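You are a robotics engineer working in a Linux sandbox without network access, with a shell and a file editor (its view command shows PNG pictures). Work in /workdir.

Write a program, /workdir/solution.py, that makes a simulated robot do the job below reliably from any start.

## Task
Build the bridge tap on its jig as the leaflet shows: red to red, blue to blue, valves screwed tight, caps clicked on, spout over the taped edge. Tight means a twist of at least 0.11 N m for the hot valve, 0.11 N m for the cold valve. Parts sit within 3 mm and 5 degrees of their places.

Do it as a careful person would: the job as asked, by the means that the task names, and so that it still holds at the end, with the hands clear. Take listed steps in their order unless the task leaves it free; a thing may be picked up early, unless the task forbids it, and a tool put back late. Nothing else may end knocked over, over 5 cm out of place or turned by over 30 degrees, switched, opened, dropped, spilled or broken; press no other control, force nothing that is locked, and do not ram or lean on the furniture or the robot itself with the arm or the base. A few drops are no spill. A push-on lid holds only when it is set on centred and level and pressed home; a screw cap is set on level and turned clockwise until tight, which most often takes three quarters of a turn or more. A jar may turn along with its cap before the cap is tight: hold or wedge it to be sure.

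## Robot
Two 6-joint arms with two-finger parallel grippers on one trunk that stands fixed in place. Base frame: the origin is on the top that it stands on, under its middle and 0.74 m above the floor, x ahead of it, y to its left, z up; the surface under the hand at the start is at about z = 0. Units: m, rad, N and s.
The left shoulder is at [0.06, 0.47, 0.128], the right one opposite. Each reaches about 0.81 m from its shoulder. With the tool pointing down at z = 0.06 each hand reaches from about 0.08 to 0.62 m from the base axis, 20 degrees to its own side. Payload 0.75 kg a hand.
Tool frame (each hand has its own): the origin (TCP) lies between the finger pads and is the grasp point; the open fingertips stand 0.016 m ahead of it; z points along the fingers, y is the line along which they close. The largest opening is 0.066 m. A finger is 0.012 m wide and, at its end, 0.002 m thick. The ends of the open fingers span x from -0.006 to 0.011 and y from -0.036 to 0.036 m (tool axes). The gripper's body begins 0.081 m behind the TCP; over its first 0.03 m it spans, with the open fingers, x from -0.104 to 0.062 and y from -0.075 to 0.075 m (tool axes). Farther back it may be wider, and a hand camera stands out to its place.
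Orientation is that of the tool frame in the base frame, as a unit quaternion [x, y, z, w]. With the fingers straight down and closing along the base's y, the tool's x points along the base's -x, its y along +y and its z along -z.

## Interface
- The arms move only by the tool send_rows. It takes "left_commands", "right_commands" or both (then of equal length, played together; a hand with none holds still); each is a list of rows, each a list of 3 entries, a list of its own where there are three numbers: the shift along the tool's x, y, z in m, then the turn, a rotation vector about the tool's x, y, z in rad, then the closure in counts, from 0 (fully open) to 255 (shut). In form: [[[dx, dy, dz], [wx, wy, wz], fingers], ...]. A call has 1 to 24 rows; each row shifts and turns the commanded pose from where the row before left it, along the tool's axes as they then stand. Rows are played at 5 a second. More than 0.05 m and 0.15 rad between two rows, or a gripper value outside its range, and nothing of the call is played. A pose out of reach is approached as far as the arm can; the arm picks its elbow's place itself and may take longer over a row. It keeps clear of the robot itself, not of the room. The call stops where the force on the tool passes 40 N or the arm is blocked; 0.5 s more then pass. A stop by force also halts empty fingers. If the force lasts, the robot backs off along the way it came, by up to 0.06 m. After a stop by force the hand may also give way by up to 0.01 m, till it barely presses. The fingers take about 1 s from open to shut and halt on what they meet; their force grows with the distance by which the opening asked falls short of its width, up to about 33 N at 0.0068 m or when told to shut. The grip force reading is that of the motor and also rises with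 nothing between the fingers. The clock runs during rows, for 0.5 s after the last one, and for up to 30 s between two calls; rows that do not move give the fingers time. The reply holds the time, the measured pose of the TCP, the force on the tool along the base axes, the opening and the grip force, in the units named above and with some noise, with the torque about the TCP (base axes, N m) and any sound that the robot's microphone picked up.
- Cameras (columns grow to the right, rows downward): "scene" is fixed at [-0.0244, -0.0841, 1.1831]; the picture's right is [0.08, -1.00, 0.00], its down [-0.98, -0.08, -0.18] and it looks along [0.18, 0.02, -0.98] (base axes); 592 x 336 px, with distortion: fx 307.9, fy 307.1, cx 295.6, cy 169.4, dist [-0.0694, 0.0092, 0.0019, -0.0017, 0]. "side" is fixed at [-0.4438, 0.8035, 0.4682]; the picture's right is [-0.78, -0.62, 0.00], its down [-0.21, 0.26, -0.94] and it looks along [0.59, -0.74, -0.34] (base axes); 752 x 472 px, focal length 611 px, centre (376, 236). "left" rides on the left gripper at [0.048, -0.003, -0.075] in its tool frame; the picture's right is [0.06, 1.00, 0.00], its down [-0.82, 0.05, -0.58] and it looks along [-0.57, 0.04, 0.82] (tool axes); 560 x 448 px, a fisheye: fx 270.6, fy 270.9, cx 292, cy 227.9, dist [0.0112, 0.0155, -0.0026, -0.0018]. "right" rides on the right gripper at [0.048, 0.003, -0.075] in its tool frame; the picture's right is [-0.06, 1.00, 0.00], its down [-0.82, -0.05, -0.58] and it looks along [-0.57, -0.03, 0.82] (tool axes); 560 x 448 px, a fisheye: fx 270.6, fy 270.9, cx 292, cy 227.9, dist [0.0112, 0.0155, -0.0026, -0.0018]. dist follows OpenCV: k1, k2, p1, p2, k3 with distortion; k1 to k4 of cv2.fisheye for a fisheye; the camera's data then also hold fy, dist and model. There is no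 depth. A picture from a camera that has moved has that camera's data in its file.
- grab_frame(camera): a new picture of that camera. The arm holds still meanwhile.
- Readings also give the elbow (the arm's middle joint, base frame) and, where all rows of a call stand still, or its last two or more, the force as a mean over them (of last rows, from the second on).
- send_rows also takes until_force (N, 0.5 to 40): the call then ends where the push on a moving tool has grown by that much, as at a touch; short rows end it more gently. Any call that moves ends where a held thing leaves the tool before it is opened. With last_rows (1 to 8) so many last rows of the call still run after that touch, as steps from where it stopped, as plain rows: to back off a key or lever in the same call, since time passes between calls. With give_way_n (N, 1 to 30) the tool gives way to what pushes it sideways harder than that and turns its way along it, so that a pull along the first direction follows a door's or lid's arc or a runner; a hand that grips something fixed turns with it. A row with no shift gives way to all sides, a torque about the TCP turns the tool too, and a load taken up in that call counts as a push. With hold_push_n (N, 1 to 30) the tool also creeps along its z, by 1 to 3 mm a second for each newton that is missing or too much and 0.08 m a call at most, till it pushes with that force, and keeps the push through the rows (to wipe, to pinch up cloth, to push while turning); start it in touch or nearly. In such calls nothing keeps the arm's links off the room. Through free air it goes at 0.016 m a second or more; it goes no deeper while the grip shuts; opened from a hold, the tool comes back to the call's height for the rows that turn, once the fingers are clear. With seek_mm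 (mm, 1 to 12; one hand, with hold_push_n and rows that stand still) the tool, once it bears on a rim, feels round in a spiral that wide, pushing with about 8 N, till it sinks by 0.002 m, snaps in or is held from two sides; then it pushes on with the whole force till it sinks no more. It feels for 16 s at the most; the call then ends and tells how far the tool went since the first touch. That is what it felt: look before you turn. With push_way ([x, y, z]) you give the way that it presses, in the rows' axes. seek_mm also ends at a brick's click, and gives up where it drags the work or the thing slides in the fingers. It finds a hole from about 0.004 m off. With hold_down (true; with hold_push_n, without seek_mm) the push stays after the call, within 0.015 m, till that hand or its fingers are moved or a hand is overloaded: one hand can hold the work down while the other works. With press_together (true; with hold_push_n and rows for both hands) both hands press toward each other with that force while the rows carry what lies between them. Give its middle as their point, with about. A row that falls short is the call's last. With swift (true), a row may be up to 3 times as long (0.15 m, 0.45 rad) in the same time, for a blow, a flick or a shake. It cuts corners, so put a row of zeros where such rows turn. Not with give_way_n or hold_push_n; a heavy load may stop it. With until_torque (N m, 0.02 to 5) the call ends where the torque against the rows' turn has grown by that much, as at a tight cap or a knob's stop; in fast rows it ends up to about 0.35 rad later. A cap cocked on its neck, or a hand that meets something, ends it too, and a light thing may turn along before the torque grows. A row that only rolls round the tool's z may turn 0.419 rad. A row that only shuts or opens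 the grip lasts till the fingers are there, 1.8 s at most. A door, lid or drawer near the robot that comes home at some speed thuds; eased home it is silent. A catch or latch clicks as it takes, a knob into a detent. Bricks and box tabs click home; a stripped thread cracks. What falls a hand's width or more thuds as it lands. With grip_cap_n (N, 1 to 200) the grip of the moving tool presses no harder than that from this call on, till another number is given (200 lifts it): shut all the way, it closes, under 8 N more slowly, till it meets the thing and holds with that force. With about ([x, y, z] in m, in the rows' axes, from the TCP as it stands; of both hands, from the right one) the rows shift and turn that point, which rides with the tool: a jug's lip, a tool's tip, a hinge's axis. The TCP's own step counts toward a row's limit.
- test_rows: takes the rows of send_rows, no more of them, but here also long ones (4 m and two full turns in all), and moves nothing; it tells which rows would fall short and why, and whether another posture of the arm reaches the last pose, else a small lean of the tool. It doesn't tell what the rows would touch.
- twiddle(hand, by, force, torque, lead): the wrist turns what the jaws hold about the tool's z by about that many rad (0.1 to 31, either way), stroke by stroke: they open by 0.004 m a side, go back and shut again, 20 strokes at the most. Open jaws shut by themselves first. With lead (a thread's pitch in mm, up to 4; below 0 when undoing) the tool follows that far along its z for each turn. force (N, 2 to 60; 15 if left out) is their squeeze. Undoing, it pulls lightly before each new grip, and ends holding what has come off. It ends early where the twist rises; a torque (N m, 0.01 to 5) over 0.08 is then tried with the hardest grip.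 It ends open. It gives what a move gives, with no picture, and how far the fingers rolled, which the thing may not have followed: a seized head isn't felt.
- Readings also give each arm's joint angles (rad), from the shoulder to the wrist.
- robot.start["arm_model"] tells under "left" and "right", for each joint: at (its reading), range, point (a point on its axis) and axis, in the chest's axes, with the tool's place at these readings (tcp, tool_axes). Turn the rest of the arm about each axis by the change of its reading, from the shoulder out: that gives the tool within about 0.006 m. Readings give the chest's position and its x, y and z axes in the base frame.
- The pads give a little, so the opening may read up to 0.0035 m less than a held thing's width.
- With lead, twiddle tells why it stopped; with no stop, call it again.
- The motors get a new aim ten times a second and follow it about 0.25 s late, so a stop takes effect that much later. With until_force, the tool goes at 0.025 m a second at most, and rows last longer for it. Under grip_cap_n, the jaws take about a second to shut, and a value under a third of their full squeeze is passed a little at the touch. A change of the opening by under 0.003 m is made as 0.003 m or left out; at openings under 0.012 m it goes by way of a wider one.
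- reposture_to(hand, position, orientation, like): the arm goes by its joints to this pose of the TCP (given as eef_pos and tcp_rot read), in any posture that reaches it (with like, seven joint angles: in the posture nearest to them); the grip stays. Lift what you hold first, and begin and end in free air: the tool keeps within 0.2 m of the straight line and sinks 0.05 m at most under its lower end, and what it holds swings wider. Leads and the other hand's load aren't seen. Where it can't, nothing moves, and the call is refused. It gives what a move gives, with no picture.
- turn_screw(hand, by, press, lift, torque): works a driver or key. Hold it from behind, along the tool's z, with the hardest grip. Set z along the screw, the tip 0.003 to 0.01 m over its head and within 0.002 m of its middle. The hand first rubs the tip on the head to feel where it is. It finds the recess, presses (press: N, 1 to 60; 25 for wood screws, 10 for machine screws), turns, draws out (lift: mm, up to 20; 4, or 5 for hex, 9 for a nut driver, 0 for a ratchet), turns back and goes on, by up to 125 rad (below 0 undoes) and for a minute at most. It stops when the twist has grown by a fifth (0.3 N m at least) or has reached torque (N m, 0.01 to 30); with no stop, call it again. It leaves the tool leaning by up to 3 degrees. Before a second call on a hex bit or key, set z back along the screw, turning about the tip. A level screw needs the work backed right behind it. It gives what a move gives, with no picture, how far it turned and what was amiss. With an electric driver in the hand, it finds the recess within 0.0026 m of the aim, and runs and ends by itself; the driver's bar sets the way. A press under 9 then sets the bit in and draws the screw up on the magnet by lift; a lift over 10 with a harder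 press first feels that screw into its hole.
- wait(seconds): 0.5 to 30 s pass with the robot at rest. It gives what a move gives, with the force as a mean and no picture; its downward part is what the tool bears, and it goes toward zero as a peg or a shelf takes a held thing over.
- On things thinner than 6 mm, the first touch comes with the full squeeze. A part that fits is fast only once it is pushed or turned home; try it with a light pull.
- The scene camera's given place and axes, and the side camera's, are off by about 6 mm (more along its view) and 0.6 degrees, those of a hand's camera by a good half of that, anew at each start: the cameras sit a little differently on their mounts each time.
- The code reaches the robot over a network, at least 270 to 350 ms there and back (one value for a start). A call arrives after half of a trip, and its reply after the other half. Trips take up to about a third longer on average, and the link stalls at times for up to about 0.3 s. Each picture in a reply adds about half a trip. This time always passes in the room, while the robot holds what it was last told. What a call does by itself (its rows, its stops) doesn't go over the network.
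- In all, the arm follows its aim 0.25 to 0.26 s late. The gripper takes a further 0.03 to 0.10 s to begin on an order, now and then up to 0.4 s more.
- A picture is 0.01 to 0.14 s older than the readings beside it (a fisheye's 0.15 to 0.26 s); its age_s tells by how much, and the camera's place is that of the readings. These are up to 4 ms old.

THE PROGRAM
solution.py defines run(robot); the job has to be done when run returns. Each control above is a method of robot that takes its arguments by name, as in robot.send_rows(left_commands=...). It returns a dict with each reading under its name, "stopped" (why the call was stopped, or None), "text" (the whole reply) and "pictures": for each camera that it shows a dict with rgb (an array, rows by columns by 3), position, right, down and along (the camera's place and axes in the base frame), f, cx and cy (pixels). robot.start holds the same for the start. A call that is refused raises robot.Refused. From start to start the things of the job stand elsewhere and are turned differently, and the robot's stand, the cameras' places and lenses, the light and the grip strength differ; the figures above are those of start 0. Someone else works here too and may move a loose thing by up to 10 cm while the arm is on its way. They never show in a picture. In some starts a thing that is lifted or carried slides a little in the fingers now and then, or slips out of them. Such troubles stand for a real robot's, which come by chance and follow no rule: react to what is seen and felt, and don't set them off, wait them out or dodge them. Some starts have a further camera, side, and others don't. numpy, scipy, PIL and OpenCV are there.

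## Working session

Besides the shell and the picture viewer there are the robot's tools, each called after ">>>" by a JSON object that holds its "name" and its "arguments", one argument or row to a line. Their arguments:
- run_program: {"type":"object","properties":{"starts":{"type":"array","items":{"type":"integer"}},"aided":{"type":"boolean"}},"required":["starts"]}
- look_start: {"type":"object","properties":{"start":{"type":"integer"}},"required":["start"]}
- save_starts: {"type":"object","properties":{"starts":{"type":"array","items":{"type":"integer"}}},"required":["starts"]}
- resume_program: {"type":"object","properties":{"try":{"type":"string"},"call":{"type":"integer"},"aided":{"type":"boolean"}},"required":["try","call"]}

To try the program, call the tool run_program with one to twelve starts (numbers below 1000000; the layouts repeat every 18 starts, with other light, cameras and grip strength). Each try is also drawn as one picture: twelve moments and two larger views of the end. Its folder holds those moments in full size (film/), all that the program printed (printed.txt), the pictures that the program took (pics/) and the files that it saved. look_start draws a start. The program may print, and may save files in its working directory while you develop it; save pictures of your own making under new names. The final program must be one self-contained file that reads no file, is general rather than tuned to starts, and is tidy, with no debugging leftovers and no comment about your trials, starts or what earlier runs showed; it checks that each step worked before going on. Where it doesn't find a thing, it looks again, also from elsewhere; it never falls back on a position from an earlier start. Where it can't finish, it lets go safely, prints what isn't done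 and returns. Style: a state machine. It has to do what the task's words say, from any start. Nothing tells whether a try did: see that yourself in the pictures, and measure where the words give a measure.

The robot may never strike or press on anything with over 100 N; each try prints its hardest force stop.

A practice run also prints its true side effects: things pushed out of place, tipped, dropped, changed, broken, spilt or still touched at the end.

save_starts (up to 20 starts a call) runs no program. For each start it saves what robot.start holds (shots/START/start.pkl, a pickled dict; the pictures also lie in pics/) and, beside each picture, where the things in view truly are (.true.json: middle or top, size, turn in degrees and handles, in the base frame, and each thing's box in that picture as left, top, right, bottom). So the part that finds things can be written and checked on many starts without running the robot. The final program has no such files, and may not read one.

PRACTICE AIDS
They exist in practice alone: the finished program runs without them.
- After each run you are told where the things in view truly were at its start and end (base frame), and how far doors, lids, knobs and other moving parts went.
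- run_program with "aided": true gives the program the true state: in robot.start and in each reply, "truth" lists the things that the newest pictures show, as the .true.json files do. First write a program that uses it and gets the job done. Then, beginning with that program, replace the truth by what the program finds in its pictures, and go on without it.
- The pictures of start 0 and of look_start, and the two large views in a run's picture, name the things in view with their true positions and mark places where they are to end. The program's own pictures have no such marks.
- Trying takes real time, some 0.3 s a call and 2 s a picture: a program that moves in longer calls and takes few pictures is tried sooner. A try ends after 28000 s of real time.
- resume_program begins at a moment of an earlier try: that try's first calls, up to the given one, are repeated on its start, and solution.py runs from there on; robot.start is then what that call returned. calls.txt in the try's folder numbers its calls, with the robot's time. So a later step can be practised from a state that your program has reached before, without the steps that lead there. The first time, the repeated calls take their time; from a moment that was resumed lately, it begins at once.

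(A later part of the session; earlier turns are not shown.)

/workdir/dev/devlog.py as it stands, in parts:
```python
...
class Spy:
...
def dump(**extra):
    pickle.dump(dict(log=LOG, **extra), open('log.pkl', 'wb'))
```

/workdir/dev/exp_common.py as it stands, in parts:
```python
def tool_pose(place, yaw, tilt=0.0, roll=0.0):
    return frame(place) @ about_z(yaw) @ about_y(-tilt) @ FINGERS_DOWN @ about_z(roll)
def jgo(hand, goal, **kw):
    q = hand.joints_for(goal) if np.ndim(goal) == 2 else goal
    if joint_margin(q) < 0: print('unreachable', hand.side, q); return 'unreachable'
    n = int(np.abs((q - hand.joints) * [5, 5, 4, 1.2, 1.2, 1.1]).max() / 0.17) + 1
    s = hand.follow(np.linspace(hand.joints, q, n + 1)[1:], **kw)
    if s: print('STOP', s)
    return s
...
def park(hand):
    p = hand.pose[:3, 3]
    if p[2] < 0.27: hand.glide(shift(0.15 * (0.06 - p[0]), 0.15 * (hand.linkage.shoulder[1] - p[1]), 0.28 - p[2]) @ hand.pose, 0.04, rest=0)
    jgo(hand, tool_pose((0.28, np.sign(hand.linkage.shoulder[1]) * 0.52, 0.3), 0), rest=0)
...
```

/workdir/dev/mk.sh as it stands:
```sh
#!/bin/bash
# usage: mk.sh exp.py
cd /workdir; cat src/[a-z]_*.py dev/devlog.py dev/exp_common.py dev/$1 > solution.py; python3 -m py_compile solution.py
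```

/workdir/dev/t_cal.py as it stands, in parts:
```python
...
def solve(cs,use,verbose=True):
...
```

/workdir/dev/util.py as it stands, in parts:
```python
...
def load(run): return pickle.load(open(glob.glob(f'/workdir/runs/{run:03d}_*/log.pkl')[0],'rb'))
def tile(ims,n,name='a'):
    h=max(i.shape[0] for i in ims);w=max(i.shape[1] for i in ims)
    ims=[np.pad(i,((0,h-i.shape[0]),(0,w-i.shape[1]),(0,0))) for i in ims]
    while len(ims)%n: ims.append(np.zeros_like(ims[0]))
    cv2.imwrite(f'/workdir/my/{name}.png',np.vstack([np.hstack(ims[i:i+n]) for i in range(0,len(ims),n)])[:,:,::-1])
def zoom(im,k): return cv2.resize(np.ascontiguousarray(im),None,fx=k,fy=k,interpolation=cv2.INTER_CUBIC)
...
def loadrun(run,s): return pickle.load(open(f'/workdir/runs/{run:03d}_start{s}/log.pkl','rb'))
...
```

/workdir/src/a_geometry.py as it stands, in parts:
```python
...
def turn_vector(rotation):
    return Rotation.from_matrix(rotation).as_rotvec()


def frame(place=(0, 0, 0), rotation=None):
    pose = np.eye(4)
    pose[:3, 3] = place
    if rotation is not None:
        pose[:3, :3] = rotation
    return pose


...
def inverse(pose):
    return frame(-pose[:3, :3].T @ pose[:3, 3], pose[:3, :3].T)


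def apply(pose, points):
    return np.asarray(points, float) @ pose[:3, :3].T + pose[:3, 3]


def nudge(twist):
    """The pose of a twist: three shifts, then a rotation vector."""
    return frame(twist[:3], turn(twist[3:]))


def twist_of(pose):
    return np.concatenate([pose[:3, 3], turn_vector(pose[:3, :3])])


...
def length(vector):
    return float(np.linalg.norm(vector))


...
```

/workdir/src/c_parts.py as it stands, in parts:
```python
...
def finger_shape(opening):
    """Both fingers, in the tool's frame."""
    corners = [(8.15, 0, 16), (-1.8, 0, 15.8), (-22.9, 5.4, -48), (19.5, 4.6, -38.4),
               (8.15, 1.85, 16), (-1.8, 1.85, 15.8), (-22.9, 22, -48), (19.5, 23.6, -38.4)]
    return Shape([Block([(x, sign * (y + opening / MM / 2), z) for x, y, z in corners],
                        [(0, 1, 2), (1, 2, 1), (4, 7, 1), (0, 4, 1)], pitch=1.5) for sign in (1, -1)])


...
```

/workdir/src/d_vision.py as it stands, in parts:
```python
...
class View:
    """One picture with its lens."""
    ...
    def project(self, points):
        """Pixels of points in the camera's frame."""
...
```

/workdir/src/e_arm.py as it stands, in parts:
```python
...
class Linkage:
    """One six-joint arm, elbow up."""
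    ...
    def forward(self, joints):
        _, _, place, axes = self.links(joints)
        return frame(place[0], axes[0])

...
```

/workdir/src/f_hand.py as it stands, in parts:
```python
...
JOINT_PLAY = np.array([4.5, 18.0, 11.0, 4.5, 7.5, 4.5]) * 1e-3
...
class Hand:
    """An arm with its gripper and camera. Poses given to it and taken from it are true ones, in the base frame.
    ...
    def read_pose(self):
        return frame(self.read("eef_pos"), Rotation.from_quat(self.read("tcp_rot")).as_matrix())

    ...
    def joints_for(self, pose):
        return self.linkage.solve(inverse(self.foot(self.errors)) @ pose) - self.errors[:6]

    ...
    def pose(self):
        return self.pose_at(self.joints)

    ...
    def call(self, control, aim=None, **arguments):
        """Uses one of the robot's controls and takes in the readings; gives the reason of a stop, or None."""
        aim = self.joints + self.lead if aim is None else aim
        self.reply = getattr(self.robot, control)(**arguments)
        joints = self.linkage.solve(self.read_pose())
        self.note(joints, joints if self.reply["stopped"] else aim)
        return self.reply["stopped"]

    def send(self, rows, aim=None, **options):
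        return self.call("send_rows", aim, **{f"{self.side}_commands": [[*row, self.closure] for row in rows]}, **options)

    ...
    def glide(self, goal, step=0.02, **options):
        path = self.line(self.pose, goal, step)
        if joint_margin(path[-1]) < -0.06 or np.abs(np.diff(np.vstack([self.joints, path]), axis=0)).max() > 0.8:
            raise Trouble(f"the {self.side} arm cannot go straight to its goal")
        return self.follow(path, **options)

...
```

```bash
cd /workdir/dev; cat > exp2.py <<'E'
def run(robot):
    robot = Spy(robot); L, R = Hand(robot, 'left'), Hand(robot, 'right')
    park(R)
    rng = np.random.default_rng(1)
    h = L
    def raw(aims):
        poses = [h.linkage.forward(a) for a in aims]
        rows = [twist_of(inverse(a) @ b).reshape(2, 3).tolist() for a, b in zip(poses, poses[1:])]
        h.send(rows)
    goal = tool_pose((0.28, 0.12, 0.2), -1.0, 0.1)
    jgo(h, goal); q0 = h.joints_for(goal)
    for i in range(5):
        print('rest', (h.joints - q0) * 1e3, (h.pose[:3, 3] - goal[:3, 3]) * 1e3)
        p = robot.grab_frame(camera='left')['pictures']['left']
        print('   mount', twist_of(inverse(h.read_pose()) @ View(p).told) * 1e3)
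        h.call('wait', seconds=0.5 + i)
    for trial in range(4):
        goal = tool_pose((0.28 + 0.03 * rng.normal(), 0.12 + 0.03 * rng.normal(), 0.2), -1.0 + 0.2 * rng.normal(), 0.1)
        q0 = h.joints_for(goal); h.glide(goal)
        print('glide', (h.joints - q0) * 1e3, (h.pose[:3, 3] - goal[:3, 3]) * 1e3)
        aim = q0.copy()
        for k in range(4):
            amps = np.linspace(1.5, 0.3, 12) * (-1) ** np.arange(12) if trial < 2 else np.repeat(np.linspace(1.4, 0.4, 8) * (-1) ** np.arange(8), 2)
            e = q0 - h.joints
            start = aim.copy()
            if k: aim = aim + e
            raw([start] + [aim + a * JOINT_PLAY for a in amps] + [aim, aim])
            print(' dither', (h.joints - q0) * 1e3, (h.pose[:3, 3] - goal[:3, 3]) * 1e3)
        h.call('wait', seconds=3)
        print(' wait  ', (h.joints - q0) * 1e3, (h.pose[:3, 3] - goal[:3, 3]) * 1e3)
        h.lead = np.zeros(6)
    for j in range(6):
        aim = h.joints.copy(); q0 = h.joints.copy(); out = []
        for s in [1] * 8 + [-1] * 14 + [1] * 6:
            new = aim.copy(); new[j] += s * JOINT_PLAY[j] / 4
            raw([aim, new]); aim = new; out.append((h.joints[j] - q0[j]) * 1e3)
        print(j, JOINT_PLAY[j] / 4 * 1e3, np.round(out, 1).tolist())
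    dump()
E
./mk.sh exp2.py
```

```text
(no output)
```

>>> {"name": "run_program", "arguments": {
  "starts": [11]
}}

```text
start 11: the program ran to its end; ended at 294 s after 206 calls; force stops 0; side effects: none; picture: runs/007_start11/film.png
truly, at the start (base frame, m): tap body middle [0.416, 0.396, 0.061], turned -111.0 degrees; base flange middle [0.478, 0.045, 0.008], turned -19.0 degrees; valve shroud middle [0.237, 0.2, 0.012], turned 12.0 degrees; cross handle middle [0.244, -0.213, 0.008], turned -116.0 degrees; base flange middle [0.226, 0.35, 0.008], turned 146.0 degrees; valve shroud middle [0.156, 0.002, 0.012], turned -7.0 degrees; cross handle middle [0.298, -0.304, 0.008], turned -107.0 degrees; bearing ring middle [0.225, 0.07, 0.005], turned -168.0 degrees; swan-neck spout middle [0.424, -0.361, 0.116], turned -85.0 degrees; hot valve middle [0.244, -0.407, 0.01], turned -120.0 degrees; red index cap middle [0.086, -0.245, 0.007], turned 134.0 degrees; cold valve middle [0.238, -0.023, 0.01], turned -44.0 degrees; blue index cap middle [0.12, -0.061, 0.007], turned 173.0 degrees; parts board middle [0.437, -0.304, 0.025], turned -85.0 degrees; mug middle [0.7, -0.6, 0.048], turned -160.0 degrees
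truly, at the end (base frame, m): tap body middle [0.416, 0.396, 0.061], turned -111.0 degrees; base flange middle [0.478, 0.045, 0.008], turned -19.0 degrees; valve shroud middle [0.237, 0.2, 0.012], turned 12.0 degrees; cross handle middle [0.244, -0.213, 0.008], turned -116.0 degrees; base flange middle [0.226, 0.35, 0.008], turned 146.0 degrees; valve shroud middle [0.156, 0.002, 0.012], turned -7.0 degrees; cross handle middle [0.298, -0.304, 0.008], turned -107.0 degrees; bearing ring middle [0.225, 0.07, 0.005], turned -168.0 degrees; swan-neck spout middle [0.424, -0.361, 0.116], turned -85.0 degrees; hot valve middle [0.244, -0.407, 0.01], turned -120.0 degrees; red index cap middle [0.086, -0.245, 0.007], turned 134.0 degrees; cold valve middle [0.238, -0.023, 0.01], turned -44.0 degrees; blue index cap middle [0.12, -0.061, 0.007], turned 173.0 degrees; leaflet middle [0.66, 0.067, 0.133], turned -91.0 degrees; parts board middle [0.437, -0.304, 0.025], turned -85.0 degrees
] [-0.97  0.55 -7.  ]
 dither [-0.45 -0.34 -0.19  0.07 -5.12  7.06] [ 0.73 -0.75  0.3 ]
 dither [ 1.89 -5.    2.44 -2.14  0.64 -2.85] [-0.87  0.65  1.2 ]
 dither [-0.45 -4.65 -2.69  2.35  0.76 -2.21] [-0.17 -0.25  2.7 ]
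 wait   [-0.8  -4.7  -2.98  2.34  1.18 -1.65] [-0.07 -0.15  2.8 ]
glide [ 1.5   0.29  3.76 -3.14 -4.71  2.51] [ 0.09 -0.06 -1.2 ]
 dither [ 4.15 -3.22  6.87 -3.53 -4.19  7.89] [-1.21  0.44 -0.9 ]
 dither [ 0.69 -4.66  1.71 -2.41 -0.58 -1.2 ] [-0.11  0.64  1.2 ]
 dither [-2.29 -3.25  0.73  2.41 -1.72 -4.89] [0.29 0.24 1.  ]
 dither [-1.23  1.55 -1.31 -0.71  2.35  3.78] [ 0.49  0.34 -0.2 ]
 wait   [-0.44  0.66 -1.48 -1.96  1.8   4.76] [0.49 0.24 0.2 ]
glide [-2.15  2.44 -5.31  4.33  6.71 -3.88] [ 0.01 -0.03  0.6 ]
 dither [-4.42 11.46 -4.21  5.92  2.77 -3.65] [ 1.11 -0.73 -3.2 ]
 dither [ 1.61  0.69 -2.06 -2.01 -0.41 -1.01] [ 0.11 -0.63  0.4 ]
 dither [-1.87 -1.11 -0.46  3.22  3.72 -3.43] [-0.29  0.67  0.5 ]
 dither [ 0.71  2.18 -4.01 -5.45  2.15  0.33] [ 1.01 -0.13  0.4 ]
 wait   [ 1.08  2.29 -4.15 -5.49  2.18  0.71] [ 0.91 -0.23  0.4 ]
glide [ 1.46 -1.9  -1.31  4.4   5.24  5.51] [-1.72 -0.05  1.1 ]
 dither [-3.7   7.92 -0.98  5.38 -0.46 -1.53] [ 0.88 -0.45 -3.  ]
 dither [ 3.    3.18 -1.38 -4.58  1.12  4.48] [-0.12 -0.45 -0.9 ]
 dither [-1.41 -0.37 -3.11  2.66  2.12  1.04] [ 0.18 -0.15  1.1 ]
 dither [ 0.33 -0.79  4.19 -0.19 -5.45  0.5 ] [-0.02 -0.15 -0.9 ]
 wait   [ 0.41 -1.27  4.5  -0.19 -5.28  0.57] [-0.12 -0.05 -0.8 ]
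0 1.1250000000000002 [-1.4, -1.0, -1.0, -0.7, 1.8, 4.3, 4.4, 4.6, 4.8, 5.0, 5.1, 5.1, 5.1, 4.6, 4.5, 2.5, 1.9, 1.7, -0.1, -2.0, -2.2, -5.8, -5.8, -5.9, -5.9, -5.7, -4.8, -4.6]
1 4.500000000000001 [-0.9, -0.5, -0.4, 1.2, 6.8, 7.1, 16.1, 17.3, 17.3, 18.1, 18.9, 18.9, 17.6, 17.2, 16.4, 17.4, 15.3, 12.3, 8.1, 3.6, -0.0, -4.0, -4.1, -3.8, -3.3, -4.1, -4.3, -4.8]
2 2.75 [-0.2, 0.1, 1.4, 2.9, 7.0, 10.1, 12.0, 15.5, 16.7, 16.4, 16.7, 16.0, 7.5, 8.1, 3.5, 2.8, -1.8, -5.5, -8.2, -13.0, -11.8, -17.6, -17.9, -12.9, -13.2, -12.3, -10.4, -5.8]
3 1.1250000000000002 [-0.0, -0.0, -0.7, -0.8, 5.5, 6.6, 6.6, 6.6, 4.7, 4.7, 4.7, 4.7, 4.7, 3.9, 2.2, 2.2, 2.2, 2.2, 1.5, 1.5, -2.4, -2.4, -2.3, -4.1, -4.1, -4.1, -4.1, -4.1]
4 1.875 [0.0, -0.3, -1.6, 2.3, 5.8, 5.8, 5.8, 11.6, 11.5, 12.0, 11.6, 9.6, 10.0, 4.8, 4.8, 1.4, 1.7, 2.5, -5.3, -5.3, -4.9, -4.4, -3.6, -3.5, -3.4, -6.8, -7.3, -2.3]
5 1.1250000000000002 [0.1, 0.1, 0.1, 0.1, 9.5, 9.7, 9.7, 9.9, 9.9, 8.3, 8.4, 8.6, 8.6, 8.6, 2.1, 2.1, 1.7, 1.7, 1.6, 1.4, 1.4, 1.2, 1.2, 1.0, 1.0, 1.0, 1.0, 0.8]
```

```bash
cd /workdir; head -16 runs/007_start11/printed.txt; cd dev; cat > t3.py <<'E'
from lib import *
d=loadrun(7,11);log=d['log']
for e in log[2:16]:
    if 'r' in e: r=e['r'];print(e['kind'],r['time'],np.array(r['left_eef_pos'])*1e3,r['left_tcp_rot'],r['left_joint angles'])
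    else: print(np.array(e['pic']['position'])*1e3,e['pic']['along'],e['pic']['right'],e['pic'].get('age_s'))
E
python3 t3.py
```

```text
rest [  5.53  16.87  -5.52 -11.06  -1.22   8.85] [ 1.3 -2.3 -5.2]
   mount [  47.96   -1.83  -74.84 -490.3  -462.29 1459.61]
rest [  5.79  17.44  -6.29 -11.09  -1.02   9.12] [ 1.3 -2.5 -5.2]
   mount [  48.04   -1.77  -74.85 -490.46 -462.61 1459.74]
rest [  6.06  18.01  -7.05 -11.11  -0.83   9.38] [ 1.3 -2.7 -5.2]
   mount [  48.05   -1.77  -74.75 -490.59 -462.97 1459.85]
rest [  6.63  18.72  -7.99 -11.08  -0.55   8.19] [ 1.2 -3.  -5.2]
   mount [  48.14   -1.81  -74.65 -491.15 -462.73 1458.41]
rest [  6.89  19.32  -8.45 -11.1   -0.69   8.45] [ 1.2 -3.2 -5.3]
   mount [  48.19   -1.68  -74.46 -491.32 -462.88 1458.51]
glide [ 6.1  13.55  7.94 -5.   -6.33  6.32] [-0.97 -1.15 -7.8 ]
 dither [ 3.05  9.82  9.92 -3.78 -2.84  3.07] [-0.97  0.55 -7.  ]
 dither [-0.45 -0.34 -0.19  0.07 -5.12  7.06] [ 0.73 -0.75  0.3 ]
 dither [ 1.89 -5.    2.44 -2.14  0.64 -2.85] [-0.87  0.65  1.2 ]
 dither [-0.45 -4.65 -2.69  2.35  0.76 -2.21] [-0.17 -0.25  2.7 ]
 wait   [-0.8  -4.7  -2.98  2.34  1.18 -1.65] [-0.07 -0.15  2.8 ]
send_rows 9.1 [386.2 275.2 217.5] [0.26, 0.965, -0.002, 0.022] [0.543, 0.04, 0.0, 1.559, -0.007, 1.501, 0.016]
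send_rows 13.1 [281.3 117.7 194.8] [0.478, 0.877, -0.017, 0.042] [1.016, 0.134, 0.0, 1.515, -0.012, 1.403, 0.017]
[249.6 162.1 265. ] [ 0.385 -0.52  -0.762] [0.806 0.591 0.005] 0.194
wait 14.9 [281.3 117.5 194.8] [0.478, 0.877, -0.017, 0.042] [1.016, 0.134, 0.0, 1.515, -0.012, 1.401, 0.017]
[249.6 162.  265. ] [ 0.385 -0.52  -0.762] [0.807 0.591 0.005] 0.217
wait 17.7 [281.3 117.3 194.8] [0.478, 0.877, -0.017, 0.042] [1.016, 0.134, 0.0, 1.515, -0.012, 1.401, 0.017]
[249.6 161.8 264.9] [ 0.385 -0.52  -0.762] [0.807 0.591 0.005] 0.192
wait 21.6 [281.2 117.  194.8] [0.479, 0.877, -0.017, 0.042] [1.016, 0.134, 0.0, 1.515, -0.012, 1.401, 0.017]
[249.5 161.6 264.8] [ 0.385 -0.521 -0.762] [0.807 0.591 0.005] 0.218
wait 26.4 [281.2 116.8 194.7] [0.479, 0.877, -0.017, 0.042] [1.016, 0.136, 0.0, 1.515, -0.012, 1.401, 0.017]
[249.6 161.5 264.5] [ 0.386 -0.521 -0.762] [0.807 0.591 0.005] 0.217
wait 32.1 [281.2 116.6 194.5] [0.479, 0.877, -0.017, 0.042] [1.018, 0.136, 0.0, 1.515, -0.012, 1.4, 0.017]
send_rows 33.8 [289.4 143.5 192.2] [0.45, 0.892, -0.017, 0.039] [0.962, 0.082, 0.0, 1.59, -0.007, 1.386, 0.028]
send_rows 37.4 [289.4 145.2 193. ] [0.45, 0.892, -0.017, 0.038] [0.958, 0.077, 0.0, 1.595, -0.005, 1.386, 0.024]
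```

```bash
cd /workdir/dev; cat > t3.py <<'E'
from lib import *
d=loadrun(6,11);log=d['log']
st=pickle.load(open('/workdir/shots/11/start.pkl','rb'))
def rp(r,s): return frame(r[s+'_eef_pos'],Rotation.from_quat(r[s+'_tcp_rot']).as_matrix())
def told(p): return frame(p['position'],Rotation.from_matrix(np.array([p['right'],p['down'],p['along']]).T).as_matrix())
np.set_printoptions(precision=1)
s='left';lk=Linkage(st['arm_model'][s],np.array(st['chest position']))
M0=nudge([0.04818,-0.0022,-0.07494,-0.49057,-0.46142,1.45965])
for a,b in zip(log,log[1:]):
    if b['kind']=='pic' and b['cam']==s and a['kind']=='send_rows':
        q=np.array(a['r'][s+'_joint angles'])[[0,1,3,4,5,6]];P=rp(a['r'],s);C=told(b['pic'])@inverse(M0);F=lk.forward(q)
        print(a['r']['time'],'cam-read',(C[:3,3]-P[:3,3])*1e3,turn_vector(C[:3,:3]@P[:3,:3].T)*1e3,'fk-read',(F[:3,3]-P[:3,3])*1e3,'fk-cam',(F[:3,3]-C[:3,3])*1e3)
d=loadrun(7,11);log=d['log']
print(np.array([np.array(e['r']['right_eef_pos'])*1e3 for e in log[2::12] if 'r' in e]).T)
print(np.array([np.array(e['r']['right_joint angles'])*1e3 for e in log[2::12] if 'r' in e]).T)
E
python3 t3.py
```

```text
18.4 cam-read [ 0.1 -0.2 -0.1] [-0.5 -0.2 -0.5] fk-read [-0.1 -0.1 -0.6] fk-cam [-0.2  0.1 -0.5]
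23.0 cam-read [1.3 0.1 0.3] [-1.3  1.1  0.7] fk-read [-0.1  0.1  0.3] fk-cam [-1.4  0.   0. ]
27.1 cam-read [1.6 0.1 0.3] [-0.9 -2.2  0.1] fk-read [-0.2 -0.1  0.2] fk-cam [-1.8 -0.2 -0.1]
30.9 cam-read [ 1.  -0.2  0.3] [-0.9 -0.4  0.7] fk-read [-0.3 -0.1  0.9] fk-cam [-1.3  0.1  0.6]
35.4 cam-read [0.3 0.2 0.4] [-1.  -0.2 -0.8] fk-read [ 0.2  0.6 -0.6] fk-cam [-0.1  0.4 -1. ]
40.0 cam-read [-0.3  0.6 -0. ] [-1.6 -0.9  0.1] fk-read [-0.4 -0.  -0.3] fk-cam [-0.1 -0.6 -0.2]
44.2 cam-read [-0.3  0.8  0.1] [0.2 1.2 0.1] fk-read [ 0.1  0.6 -0.1] fk-cam [ 0.4 -0.2 -0.2]
48.2 cam-read [0.1 0.2 0.1] [0.6 0.8 0.8] fk-read [ 0.   0.1 -0.3] fk-cam [-0.1 -0.  -0.4]
124.5 cam-read [ 0.  -0.2 -0.2] [-1.3 -0.7 -0.5] fk-read [ 0.2 -0.5  0.2] fk-cam [ 0.2 -0.3  0.4]
134.4 cam-read [ 1.  -0.4  0.3] [-0.1  0.5 -0. ] fk-read [0.5 0.  0.4] fk-cam [-0.6  0.4  0.1]
145.4 cam-read [-0.1  0.4 -0.1] [ 1.7  0.9 -0.5] fk-read [-0.   0.3  0.1] fk-cam [ 0.  -0.1  0.2]
157.3 cam-read [ 0.3 -0.4 -0.2] [ 0.2  1.1 -1.3] fk-read [ 0.1 -0.2  0.1] fk-cam [-0.2  0.2  0.3]
167.5 cam-read [0.9 0.1 0.1] [-0.7  0.8  0.3] fk-read [ 0.2 -0.1  0.1] fk-cam [-0.7 -0.1 -0. ]
179.2 cam-read [-0.2  0.3 -0. ] [-0.5 -0.3  1.6] fk-read [ 0.2  0.1 -0. ] fk-cam [ 0.4 -0.1  0. ]
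191.0 cam-read [0.3 0.1 0.1] [-0.3 -0.  -1.2] fk-read [ 0.1  0.2 -0.2] fk-cam [-0.2  0.1 -0.3]
201.8 cam-read [ 0.8 -0.1  0.3] [-1.3 -0.2 -0.9] fk-read [ 0.4 -0.2  0.6] fk-cam [-0.4 -0.1  0.3]
216.3 cam-read [0.3 1.1 0.2] [ 0.4 -0.1 -0.1] fk-read [-0.1 -0.  -0.1] fk-cam [-0.3 -1.1 -0.3]
228.1 cam-read [ 0.1 -0.1 -0.2] [ 0.   0.8 -0.6] fk-read [-0.1  0.  -0.5] fk-cam [-0.3  0.1 -0.2]
238.5 cam-read [ 0.3 -0.3 -0. ] [ 0.2 -1.2  0.5] fk-read [-0.3  0.  -0.6] fk-cam [-0.6  0.3 -0.6]
250.8 cam-read [ 0.   0.4 -0.1] [0.1 0.6 0.8] fk-read [0.3 0.  0.5] fk-cam [ 0.3 -0.4  0.7]
[[ 275.6  273.5  272.7  272.4  272.4  272.3  272.3  272.3  272.3  272.3  272.3  272.2  272.2  272.2  272.2  272.2  272.2]
 [-520.9 -520.4 -520.3 -520.2 -520.1 -520.1 -520.1 -520.1 -520.1 -520.1 -520.1 -520.1 -520.1 -520.1 -520.1 -520.1 -520.1]
 [ 299.5  299.7  300.5  301.1  301.2  301.2  301.2  301.3  301.3  301.3  301.3  301.3  301.3  301.3  301.3  301.3  301.3]]
[[-237. -239. -239. -239. -239. -239. -239. -239. -239. -239. -239. -239. -239. -239. -239. -239. -239.]
 [-419. -426. -431. -433. -433. -433. -433. -433. -433. -433. -433. -433. -433. -433. -433. -433. -433.]
 [   0.    0.    0.    0.    0.    0.    0.    0.    0.    0.    0.    0.    0.    0.    0.    0.    0.]
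 [1745. 1749. 1749. 1749. 1749. 1749. 1749. 1749. 1749. 1749. 1749. 1749. 1749. 1749. 1749. 1749. 1749.]
 [   5.    7.    7.    7.    7.    7.    7.    7.    7.    7.    7.    7.    7.    7.    7.    7.    7.]
 [1826. 1827. 1829. 1829. 1829. 1829. 1829. 1829. 1829. 1829. 1829. 1829. 1829. 1829. 1829. 1829. 1829.]
 [-230. -232. -232. -232. -232. -232. -234. -234. -234. -234. -234. -234. -234. -234. -234. -234. -234.]]
```

```bash
cd /workdir/dev; cat t_cal.py t_cal2.py; python3 - <<'E'
import pickle
c=pickle.load(open('/workdir/dev/calib.pkl','rb'));print(type(c),list(c.keys()) if hasattr(c,'keys') else len(c))
k=list(c.keys())[0];print(type(c[k]),len(c[k]),c[k][0].keys() if hasattr(c[k][0],'keys') else c[k][0])
E
```

```text
from lib import *
from base0 import fk,ik,pose,SH,SG
from scipy.optimize import least_squares
C=[c for c in pickle.load(open('calib.pkl','rb')) if c['score']>0.7]
def chain(h,q,dl=np.zeros(4)):
    s=SG[h];T=frame(SH[h]);F=[]
    T=T@about_z(s*q[0]);F.append((T[:3,3],s*T[:3,2]))
    T=T@about_y(q[1]);F.append((T[:3,3],T[:3,1]))
    T=T@shift(0.0595+dl[0],0,0.3+dl[1])@about_y(q[2]);F.append((T[:3,3],T[:3,1]))
    T=T@shift(0,0,0.3+dl[2])@about_z(s*q[3]);F.append((T[:3,3],s*T[:3,2]))
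    T=T@about_y(q[4]);F.append((T[:3,3],T[:3,1]))
    T=T@about_z(s*q[5]);F.append((T[:3,3],s*T[:3,2]))
    return T@shift(0,0,0.1998+dl[3]),F
def grav(h,q):
    T,F=chain(h,q);sh,el,wr=F[1][0],F[2][0],F[3][0]
    ms=[(0.8,sh+0.68*(el-sh),1),(0.32,el+0.35*(wr-el),2),(0.41,el+0.85*(wr-el),3),(0.12,wr+0.22*(T[:3,3]-wr),4),(0.6,wr+0.5*(T[:3,3]-wr)-0.01*T[:3,0],5)]
    return np.array([sum(np.cross(c-F[j][0],-9.81*m*UP)@F[j][1] for m,c,k in ms if k>=j) for j in range(6)])
for c in C:
    h=c['h'];c['q']=np.array(c['r'][h+'_joint angles'])[[0,1,3,4,5,6]];p,R=pose(c['r'],h);c['T']=frame(p,R)
    c['M']=inverse(c['T'])@c['told'];c['g']=grav(h,c['q']);qc=ik(h,*c['cmd']);c['dq']=qc-c['q']
    w,V=np.linalg.eigh(np.linalg.inv(np.linalg.inv(c['H']+np.linalg.inv(spread(30,5)))+spread(0.3,0.1)));c['L']=(V*np.sqrt(w)).T
def solve(cs,use,verbose=True):
    M=cs[0]['M']
    names=dict(W=3,cam=6,off=6,flex=6,back=6,dl=4,base=6,gain=6,fr=6,s1=6,c1=6)
    sd=dict(W=[.05,.05,.2],cam=[.003]*3+[.007]*3,off=[.05]*6,flex=[.05]*6,back=[.02]*6,dl=[.003]*4,base=[.004]*3+[.02]*3,gain=[.02]*6,fr=[.02]*6,s1=[.02]*6,c1=[.02]*6)
    use=['W','cam']+use;S=np.concatenate([sd[k] for k in use])
    def un(x):
        P={k:np.zeros(n) for k,n in names.items()};i=0
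        for k in use: P[k]=x[i:i+names[k]];i+=names[k]
        return P
    def errs(x):
        P=un(x);W=shift(*P['W'][:2])@cs[0]['W']@about_z(P['W'][2]);E=[]
        for c in cs:
            h=c['h'];q=c['q']+P['off']+P['flex']*c['g']+P['back']*np.tanh(c['g']/0.03)+P['gain']*(c['q']-[0.8,0.3,1.2,0,1.5,0])+P['fr']*np.tanh(c['dq']/0.005)+P['s1']*np.sin(c['q'])+P['c1']*np.cos(c['q'])
            B=frame(SH[h])@nudge(P['base'])@frame(-SH[h])
            T=B@chain(h,q,P['dl'])[0]@inverse(chain(h,c['q'])[0])@c['T']
            Xp=inverse(T@M@nudge(P['cam']))@W
            E.append((twist_of(inverse(c['X'])@Xp),twist_of(inverse(T)@W@inverse(c['X'])@inverse(M@nudge(P['cam']))),twist_of(inverse(c['T'])@T)))
        return np.array(E)
    def res(x): return np.concatenate([np.concatenate([c['L']@e for c,e in zip(cs,errs(x*S)[:,0])]),x])
    r=least_squares(res,np.zeros(len(S)),loss='soft_l1',f_scale=3,max_nfev=15);x=r.x*S;E=errs(x);u=np.array([1e3]*3+[1/DEG]*3)
    print(use[2:],'cost %.0f'%r.cost,'rms tool',np.sqrt((E[:,1]**2).mean(0))*u)
    if verbose:
        print('   mean corr',E[:,2].mean(0)*u,'sd',E[:,2].std(0)*u)
        for k in use: print('     ',k,np.round(un(x)[k]*1e3,1))
    return E,un(x)
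if __name__=='__main__':
  np.set_printoptions(precision=2)
  print(np.array([twist_of(c['M']) for c in C if c['h']=='left' and c['s']==5]).std(0)*1e3, np.array([twist_of(inverse(chain(c['h'],c['q'])[0])@c['T']) for c in C]).std(0)*1e3)
  for s,h in ((12,'left'),(5,'right')):
    cs=[c for c in C if c['s']==s and c['h']==h];print(s,h,len(cs))
    for use in ([],['off'],['off','flex'],['off','flex','back'],['off','flex','back','fr'],['off','flex','back','base'],['off','flex','back','gain'],['off','flex','back','s1','c1']): solve(cs,use,False)
    solve(cs,['off','flex','back','base','gain','dl','fr'])
from t_cal import *
import sys
np.set_printoptions(precision=2)
for h in ('left','right'):
    Ms=[]
    for s in range(18):
        d=pickle.load(open(f'../shots/{s}/start.pkl','rb'));p,R=pose(d,h);Ms.append(twist_of(inverse(frame(p,R))@View(d['pictures'][h]).told))
    Ms=np.array(Ms);M=nudge(Ms.mean(0))
    if sys.argv[1]=='left': print(h,np.round(Ms.mean(0),5).tolist(),Ms.std(0)*1e3)
    for c in C:
        if c['h']==h: c['M']=M;c['T']=c['told']@inverse(M)
for s in (2,5,12,16):
    h=sys.argv[1]
    cs=[c for c in C if c['s']==s and c['h']==h];print(s,h,len(cs))
    solve(cs,['off'],False)
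    solve(cs,['off','flex','back'],False)
    E,P=solve(cs,['off','flex','back','base','fr'],False)
    print('   W',P['W']*1e3,'cam',P['cam']*1e3,'off',P['off']*1e3,'\n   flex',P['flex']*1e3,'back',P['back']*1e3,'\n   base',P['base']*1e3,'fr',P['fr']*1e3)
<class 'list'> 272Traceback (most recent call last):
  File "<stdin>", line 3, in <module>
AttributeError: 'list' object has no attribute 'keys'
```

```bash
cd /workdir/dev; cat > t_cal3.py <<'E'
from t_cal import *
import sys
np.set_printoptions(precision=2)
h=sys.argv[1]
for s in (2,5,12,16):
    cs=[c for c in C if c['s']==s and c['h']==h]
    Ms=np.array([twist_of(c['M']) for c in cs]);M=nudge(Ms.mean(0));print(s,h,Ms.mean(0)*1e3,Ms.std(0)*1e3)
    for c in cs: c['M']=M
    solve(cs,['off','base'],False)
    for c in cs: c['T']=c['told']@inverse(M)
    solve(cs,['off','base'],False)
E
export OMP_NUM_THREADS=1 OPENBLAS_NUM_THREADS=1; python3 t_cal3.py left > /tmp/l & python3 t_cal3.py right; wait; cat /tmp/l
```

```text
2 right [  48.07    2.01  -72.83 -469.48 -497.97 1575.64] [0.87 0.83 0.7  1.27 1.6  2.59]
['off', 'base'] cost 111 rms tool [0.72 0.56 0.68 0.15 0.14 0.14]
['off', 'base'] cost 47 rms tool [0.55 0.44 0.48 0.11 0.12 0.08]
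5 right [  47.44    2.69  -73.22 -469.77 -498.57 1572.66] [0.69 0.59 0.68 2.25 3.13 3.25]
['off', 'base'] cost 170 rms tool [0.68 0.6  0.81 0.16 0.15 0.14]
['off', 'base'] cost 37 rms tool [0.4  0.43 0.49 0.12 0.1  0.07]
12 right [  47.77    3.39  -73.13 -469.01 -497.27 1573.65] [0.91 0.71 0.56 2.21 2.42 2.8 ]
['off', 'base'] cost 105 rms tool [0.67 0.66 0.68 0.15 0.16 0.11]
['off', 'base'] cost 88 rms tool [0.68 0.53 0.75 0.14 0.12 0.11]
16 right [  47.64    3.04  -73.48 -468.6  -498.77 1576.95] [0.8  0.97 0.53 2.91 2.92 2.73]
['off', 'base'] cost 140 rms tool [0.89 1.02 0.71 0.21 0.16 0.15]
['off', 'base'] cost 53 rms tool [0.52 0.67 0.67 0.17 0.14 0.1 ]
2 left [  47.75   -3.79  -74.77 -489.59 -460.86 1460.17] [1.16 0.84 0.59 2.58 3.13 3.08]
['off', 'base'] cost 150 rms tool [0.94 0.66 0.85 0.15 0.2  0.15]
['off', 'base'] cost 52 rms tool [0.68 0.74 0.8  0.11 0.13 0.09]
5 left [  47.31   -3.15  -74.59 -490.88 -459.65 1458.84] [0.82 1.   0.57 3.11 1.96 2.54]
['off', 'base'] cost 143 rms tool [1.   0.92 0.81 0.16 0.19 0.14]
['off', 'base'] cost 89 rms tool [0.81 0.77 1.07 0.14 0.14 0.06]
12 left [  47.23   -2.57  -74.48 -490.45 -461.65 1458.31] [0.79 0.84 0.72 2.19 2.61 2.75]
['off', 'base'] cost 128 rms tool [0.68 0.76 0.83 0.19 0.17 0.12]
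['off', 'base'] cost 65 rms tool [0.71 0.75 0.84 0.15 0.16 0.1 ]
16 left [  47.58   -2.97  -74.37 -489.39 -462.98 1461.48] [0.7  0.98 0.65 2.59 2.52 2.73]
['off', 'base'] cost 198 rms tool [0.9  0.99 0.8  0.2  0.16 0.14]
['off', 'base'] cost 100 rms tool [0.87 0.72 0.95 0.14 0.18 0.1 ]
```

```bash
cd /workdir/dev; python3 - <<'E'
import json,glob,numpy as np
for s in range(18):
    T={}
    for f in glob.glob(f'/workdir/shots/{s}/pics/*.true.json'):
        j=json.load(open(f))
        for t in (j if isinstance(j,list) else j['things']): T[(t['name'],tuple(t['centre']))]=t
    if s==0: print(list(T.values())[0])
    print(s,'; '.join('%s %d,%d%s'%({'tap body':'B','base flange':'F','valve shroud':'S','cross handle':'H','bearing ring':'R','swan-neck spout':'P','hot valve':'Vh','cold valve':'Vc','red index cap':'Cr','blue index cap':'Cb','parts board':'PB','leaflet':'L'}.get(k[0],k[0]),k[1][0]*1000,k[1][1]*1000,'@%d'%t['yaw'] if k[0] in('tap body','swan-neck spout','parts board','leaflet') else '') for k,t in sorted(T.items())))
E
sed -n 1,40p t_jig.py | cut -c1-220
```

```text
{'name': 'tap body', 'centre': [0.386, 0.35, 0.061], 'size': [0.212, 0.032, 0.122], 'yaw': -87.0, 'tilt': 0, 'foot_top_z': [0.0, 0.122], 'box': [383, 175, 522, 233]}
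0 F 139,264; F 144,162; R 82,352; Cb 427,63; Vc 181,65; H 35,-281; H 169,-23; Vh 408,-157; L 601,118@-88; PB 255,-259@-97; Cr 455,-379; P 230,-311@-97; B 386,350@-87; S 65,78; S 416,4
1 F 94,309; F 110,228; R 15,127; Cb 139,-287; Vc 423,-485; H 23,-287; H 169,-352; Vh 367,-170; mug 600,-650; PB 330,-340@-90; Cr 134,35; P 312,-395@-90; B 278,263@-105; S 379,-91; S 403,275
2 F 149,98; F 228,306; R 53,-69; Cb 200,-246; Vc 236,-92; H 181,-323; H 328,-259; Vh 476,-48; L 637,172@-98; PB 510,-291@-100; Cr 238,14; P 482,-342@-100; B 299,418@7; S 393,205; S 473,37
3 F 350,369; F 433,72; R 131,-7; Cb 252,-306; Vc 565,-220; H 59,-149; H 245,-148; Vh 119,16; L 599,83@-88; PB 376,-183@-87; Cr 175,-56; P 360,-239@-88; B 163,297@8; S 91,229; S 293,459
4 F -18,186; F 411,173; R 403,271; Cb 46,-87; Vc 403,-65; H 211,-318; H 221,-193; Vh 520,-307; L 583,193@-90; PB 404,-236@-94; Cr 445,24; P 382,-290@-94; B 305,384@-97; S 84,118; S 143,-3
5 F 169,21; F 232,200; R 198,92; Cb 442,84; Vc 237,-80; H 76,-196; H 285,-265; Vh 478,-440; L 654,35@-92; PB 416,-282@-93; Cr 199,-288; P 395,-336@-94; B 495,411@6; S 119,168; S 295,341
6 F 402,248; F 429,84; R 170,-60; Cb 164,111; Vc 270,-327; H 166,-157; H 375,-409; Vh 417,-11; L 604,-15@-91; PB 402,-244@-92; Cr 152,-313; P 382,-299@-92; B 290,417@169; S 169,9; S 229,303
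7 F 198,264; F 354,161; R 422,56; Cb 84,39; Vc 432,-33; H 229,-377; H 387,-116; Vh 396,-208; L 591,51@-91; PB 420,-360@-99; Cr 192,-187; P 393,-411@-100; B 25,210@-72; S 151,-30; S 247,160
8 F 146,142; F 304,253; R 123,-99; Cb 207,-220; Vc 441,-172; H 30,-264; H 138,-222; Vh 211,-92; PB 395,-337@-89; Cr 337,-195; P 378,-392@-89; B 405,318@81; S 128,35; S 146,-26
9 F 91,61; F 451,166; R 484,83; Cb 164,88; Vc 95,-141; H 153,-58; H 457,-50; Vh 425,-488; L 653,-43@-91; PB 405,-268@-86; Cr 274,-331; P 391,-324@-86; B 312,455@-85; S 189,36; S 353,188
10 F 106,332; F 444,87; R 444,197; Cb 141,-121; Vc 443,-88; H 94,-256; H 392,-2; Vh 559,-201; L 611,85@-91; PB 353,-235@-92; Cr 199,-233; P 333,-289@-92; B 339,333@-169; S 165,36; S 222,426
11 F 226,350; F 478,45; R 225,70; Cb 120,-61; Vc 238,-23; H 244,-213; H 298,-304; Vh 244,-407; mug 700,-600; PB 437,-304@-85; Cr 86,-245; P 424,-361@-85; B 416,396@-111; S 156,2; S 237,200
12 F 137,164; F 335,305; R 305,234; Cb 168,-248; Vc 307,-206; H 10,-168; H 214,-413; Vh 457,-129; PB 465,-317@-61; Cr 228,-244; P 476,-374@-61; B 490,89@-83; S 148,-11; S 202,-94
13 F 70,126; F 143,351; R 484,38; Cb 253,-74; Vc 176,-206; H 222,-285; H 440,-75; Vh 505,-131; L 635,172@-94; PB 491,-297@-75; Cr 244,-176; P 487,-355@-76; B 387,279@125; S 173,37; S 226,271
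14 F 221,158; F 418,460; R 327,379; Cb 260,-350; Vc 134,-86; H 206,-54; H 473,100; Vh 486,-24; L 644,221@-87; PB 440,-200@-103; Cr 300,-165; P 410,-250@-103; B 435,297@-60; S 61,160; S 225,349
15 F 221,206; F 443,-36; R 441,-118; Cb 148,-81; Vc 122,-143; H 34,-216; H 170,-242; Vh 321,-237; L 625,52@-80; PB 502,-287@-86; Cr 219,-98; P 488,-343@-86; B 500,407@-66; S 166,110; S 190,18
16 F 215,188; F 478,28; R 201,27; Cb 264,-417; Vc 506,-75; H 242,-272; H 248,-178; Vh 368,-164; L 650,172@-93; PB 430,-290@-90; Cr 395,-423; P 412,-345@-90; B 432,278@128; S 133,-125; S 490,109
17 F 237,171; F 347,258; R 447,82; Cb 351,-196; Vc 204,-40; H 125,-342; H 198,-174; Vh 9,-117; L 638,54@-92; PB 503,-315@-124; Cr 454,-101; P 458,-351@-124; B 508,344@10; S 162,116; S 232,75
from lib import *
def jig(d):
    hgt,L,W,pr,ph,pc,tx,ty,tw,td,ex,pch=d
    s=[Prism(rectangle(0,0,W,L),0,hgt,pitch=6,weights=(0.5,0.5,0.7))]
    for sg in(1,-1):
        s.append(Prism(rectangle(tx,sg*ty,td,tw),hgt,hgt+0.1,pitch=3,weights=(0,0,1.5)))
        s.append(Lathe([(pr+0.1,hgt,0),(pr,hgt,1),(pr,ph-pch,0.5),(pr-pc,ph,0.5),(0,ph,0)],shift(ex*MM,sg*0.09),pitch=3))
    return Shape(s)
D0=[28,300,120,7,78,1.5,-46,90,44,20,0,3]
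if __name__=='__main__':
  J=jig(D0);obs=[]
  for s in (2,5,12,16):
    Lg=[l for l in loadrun(5,s) if 'pic' in l]
    v=View(Lg[0]['pic']);c=[]
    for yaw in np.arange(-20,21,2)*DEG: c+=slide_shape(v,J,inverse(v.pose)@shift(0.32,0.05)@about_z(yaw),40)
    sc,X=max(c,key=lambda a:a[0]);f=fit_shape(v,J,X,spread([30,30,30],[2,2,5]))
    W=v.pose@f.pose;W=shift(W[0,3],W[1,3])@about_z(heading(W));print(s,W[:2,3],heading(W)/DEG)
    for l in Lg:
        if l['tag']!='jig': continue
        v=View(l['pic']);dark_mask(v);c=[]
        for roll in np.arange(-8,9,2)*DEG:
            for dz in (-0.024,-0.012,0,0.012,0.024): c+=slide_shape(v,J,about_z(roll)@shift(z=dz)@inverse(v.pose)@W,55)
        sc,X=max(c,key=lambda a:a[0]);f=fit_shape(v,J,X,spread(30,5),reaches=(8,6,4,3,2,1.5));v._responses=None
        obs.append(dict(view=v,pose=f.pose,guess=f.pose,doubt=spread(30,5),s=s,l=l,fit=f,W=W))
    print(np.round(sorted(o['fit'].score for o in obs if o['s']==s),2)[:10])
  good=[o for o in obs if o['fit'].score>0.55]
  D=refine_dims(jig,D0,good[::2],list(range(12)),iters=6)
  J=jig(D);out=[]
  for o in obs:
    f=fit_shape(o['view'],J,o['pose'],spread(30,5),reaches=(3,2,1.5,1.2))
    l=o['l'];out.append(dict(s=o['s'],h=l['h'],X=f.pose,H=f.information,score=f.score,told=o['view'].told,r={k:v for k,v in l['r'].items() if k not in('truth','pictures')},cmd=l['cmd'],W=o['W']))
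  pickle.dump(out,open('calib.pkl','wb'))
```

```bash
cd /workdir/dev; cat > t3.py <<'E'
from lib import *
d=loadrun(6,11);log=d['log']
for e in log:
    if 'r' in e:
        t=e['r']['text'].split('\n')
        extra=[l for l in t if not l.startswith(('time','left','right','chest'))]
        if extra or e['r']['stopped']: print(e['n'],e['r']['stopped'],extra,e['r']['left_joint angles'],e['r']['left_eef_pos'])
print(sorted(set(k for e in log if 'r' in e for k in e['r'])))
for e in log[70:80]:
    if 'r' in e: print(e['n'],e['r']['left_joint angles'],e['r']['left_eef_pos'],e['r']['left_contact_force'])
st=pickle.load(open('/workdir/shots/11/start.pkl','rb'));print(st['arm_model']['left']['range'])
E
python3 t3.py; grep -n STOP ../runs/006_start13/printed.txt; tail -12 ../runs/006_start13/printed.txt | cut -c1-200
```

```text
['chest axes', 'chest position', 'left hand out of reach, approached as far as the arm can', "left joints allow a turn about the tool's z of", 'left_contact_force', 'left_eef_pos', 'left_elbow', 'left_grip_width', 'left_gripper_force', 'left_joint angles', 'left_tcp_rot', 'left_wrist_torque', "right joints allow a turn about the tool's z of", 'right_contact_force', 'right_eef_pos', 'right_elbow', 'right_grip_width', 'right_gripper_force', 'right_joint angles', 'right_tcp_rot', 'right_wrist_torque', 'stopped', 'text', 'time']
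71 [1.196, -0.869, 0.0, 2.548, -0.485, 1.222, 1.222] [0.199, 0.3557, 0.1622] [1.4, -1.7, 0.9]
72 [1.183, -0.679, 0.0, 2.829, -0.651, 0.834, 1.51] [0.2023, 0.3586, 0.0628] [-1.2, 1.0, 2.1]
73 [1.182, -0.677, 0.0, 2.831, -0.653, 0.829, 1.51] [0.2026, 0.3587, 0.0621] [-1.4, 0.0, 3.0]
74 [1.18, -0.677, 0.0, 2.831, -0.653, 0.829, 1.51] [0.2025, 0.3589, 0.0619] [-1.0, 0.5, 1.9]
76 [1.164, -0.869, 0.0, 2.546, -0.48, 1.216, 1.204] [0.2025, 0.358, 0.1631] [0.7, -0.9, -2.5]
77 [0.738, -0.244, 0.0, 2.103, -0.103, 1.676, -0.353] [0.2192, 0.3529, 0.1649] [-3.3, 2.0, -1.2]
78 [0.745, -0.045, 0.0, 2.337, -0.113, 1.248, -0.29] [0.2176, 0.3534, 0.0491] [0.9, 0.1, 1.8]
79 [0.742, -0.044, 0.0, 2.339, -0.11, 1.237, -0.291] [0.2186, 0.3532, 0.0478] [-0.8, -0.9, -0.3]
80 [0.74, -0.044, 0.0, 2.339, -0.112, 1.237, -0.291] [0.2186, 0.3535, 0.0478] [-1.2, 1.8, -0.3]
[[-3.05433, 3.05433], [-1.81514, 1.22173], [0.0, 0.0], [0.03491, 3.10669], [-3.05433, 3.05433], [-1.8326, 2.19911], [-3.05433, 3.05433]]
  File "<frozen runpy>", line 88, in _run_code
  File "solution.py", line 838, in run
    park(hand)
    ~~~~^^^^^^
  File "solution.py", line 800, in park
    if p[2] < 0.27: hand.glide(shift(0.15 * (0.06 - p[0]), 0.15 * (hand.linkage.shoulder[1] - p[1]), 0.28 - p[2]) @ hand.pose, 0.04, rest=0)
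                    ~~~~~~~~~~^^^^^^^^^^^^^^^^^^^^^^^^^^^^^^^^^^^^^^^^^^^^^^^^^^^^^^^^^^^^^^^^^^^^^^^^^^^^^^^^^^^^^^^^^^^^^^^^^^^^^^^^^^^^^^
  File "solution.py", line 658, in glide
    raise Trouble(f"the {self.side} arm cannot go straight to its goal")
<run_path>.Trouble: the right arm cannot go straight to its goal
```

```bash
cd /workdir/dev; cat >> lib.py <<'E'
def V(e):
    p=dict(e['pic']);p['rgb']=cv2.imdecode(np.frombuffer(p['png'],np.uint8),1);v=View(p);v.pose=e.get('pose',v.told);v.entry=e
    v.screens=[(finger_shape(e['opening']-0.0004),inverse(e['mount']))] if 'mount' in e else []
    return v
E
cat > t4.py <<'E'
from lib import *
d=loadrun(6,11);L=[e for e in d['log'] if e['kind']=='pic' and 'tag' in e]
ims=[]
for i in (1,4,10,13,14,16,18,20):
    e=L[i];v=V(e);T=[t for t in e['truth'] if t['name']==e['tag']]
    c=min(T,key=lambda t:length(np.array(t['centre'])-e['pose'][:3,3]))['centre']
    u=v.project(apply(inverse(v.pose),c)).astype(int)
    r=75;x,y=np.clip(u[0],r,560-r),np.clip(u[1],r,448-r)
    ims.append(zoom(v.rgb[y-r:y+r,x-r:x+r],3))
tile(ims,4)
E
python3 t4.py
```

```text
(no output)
```

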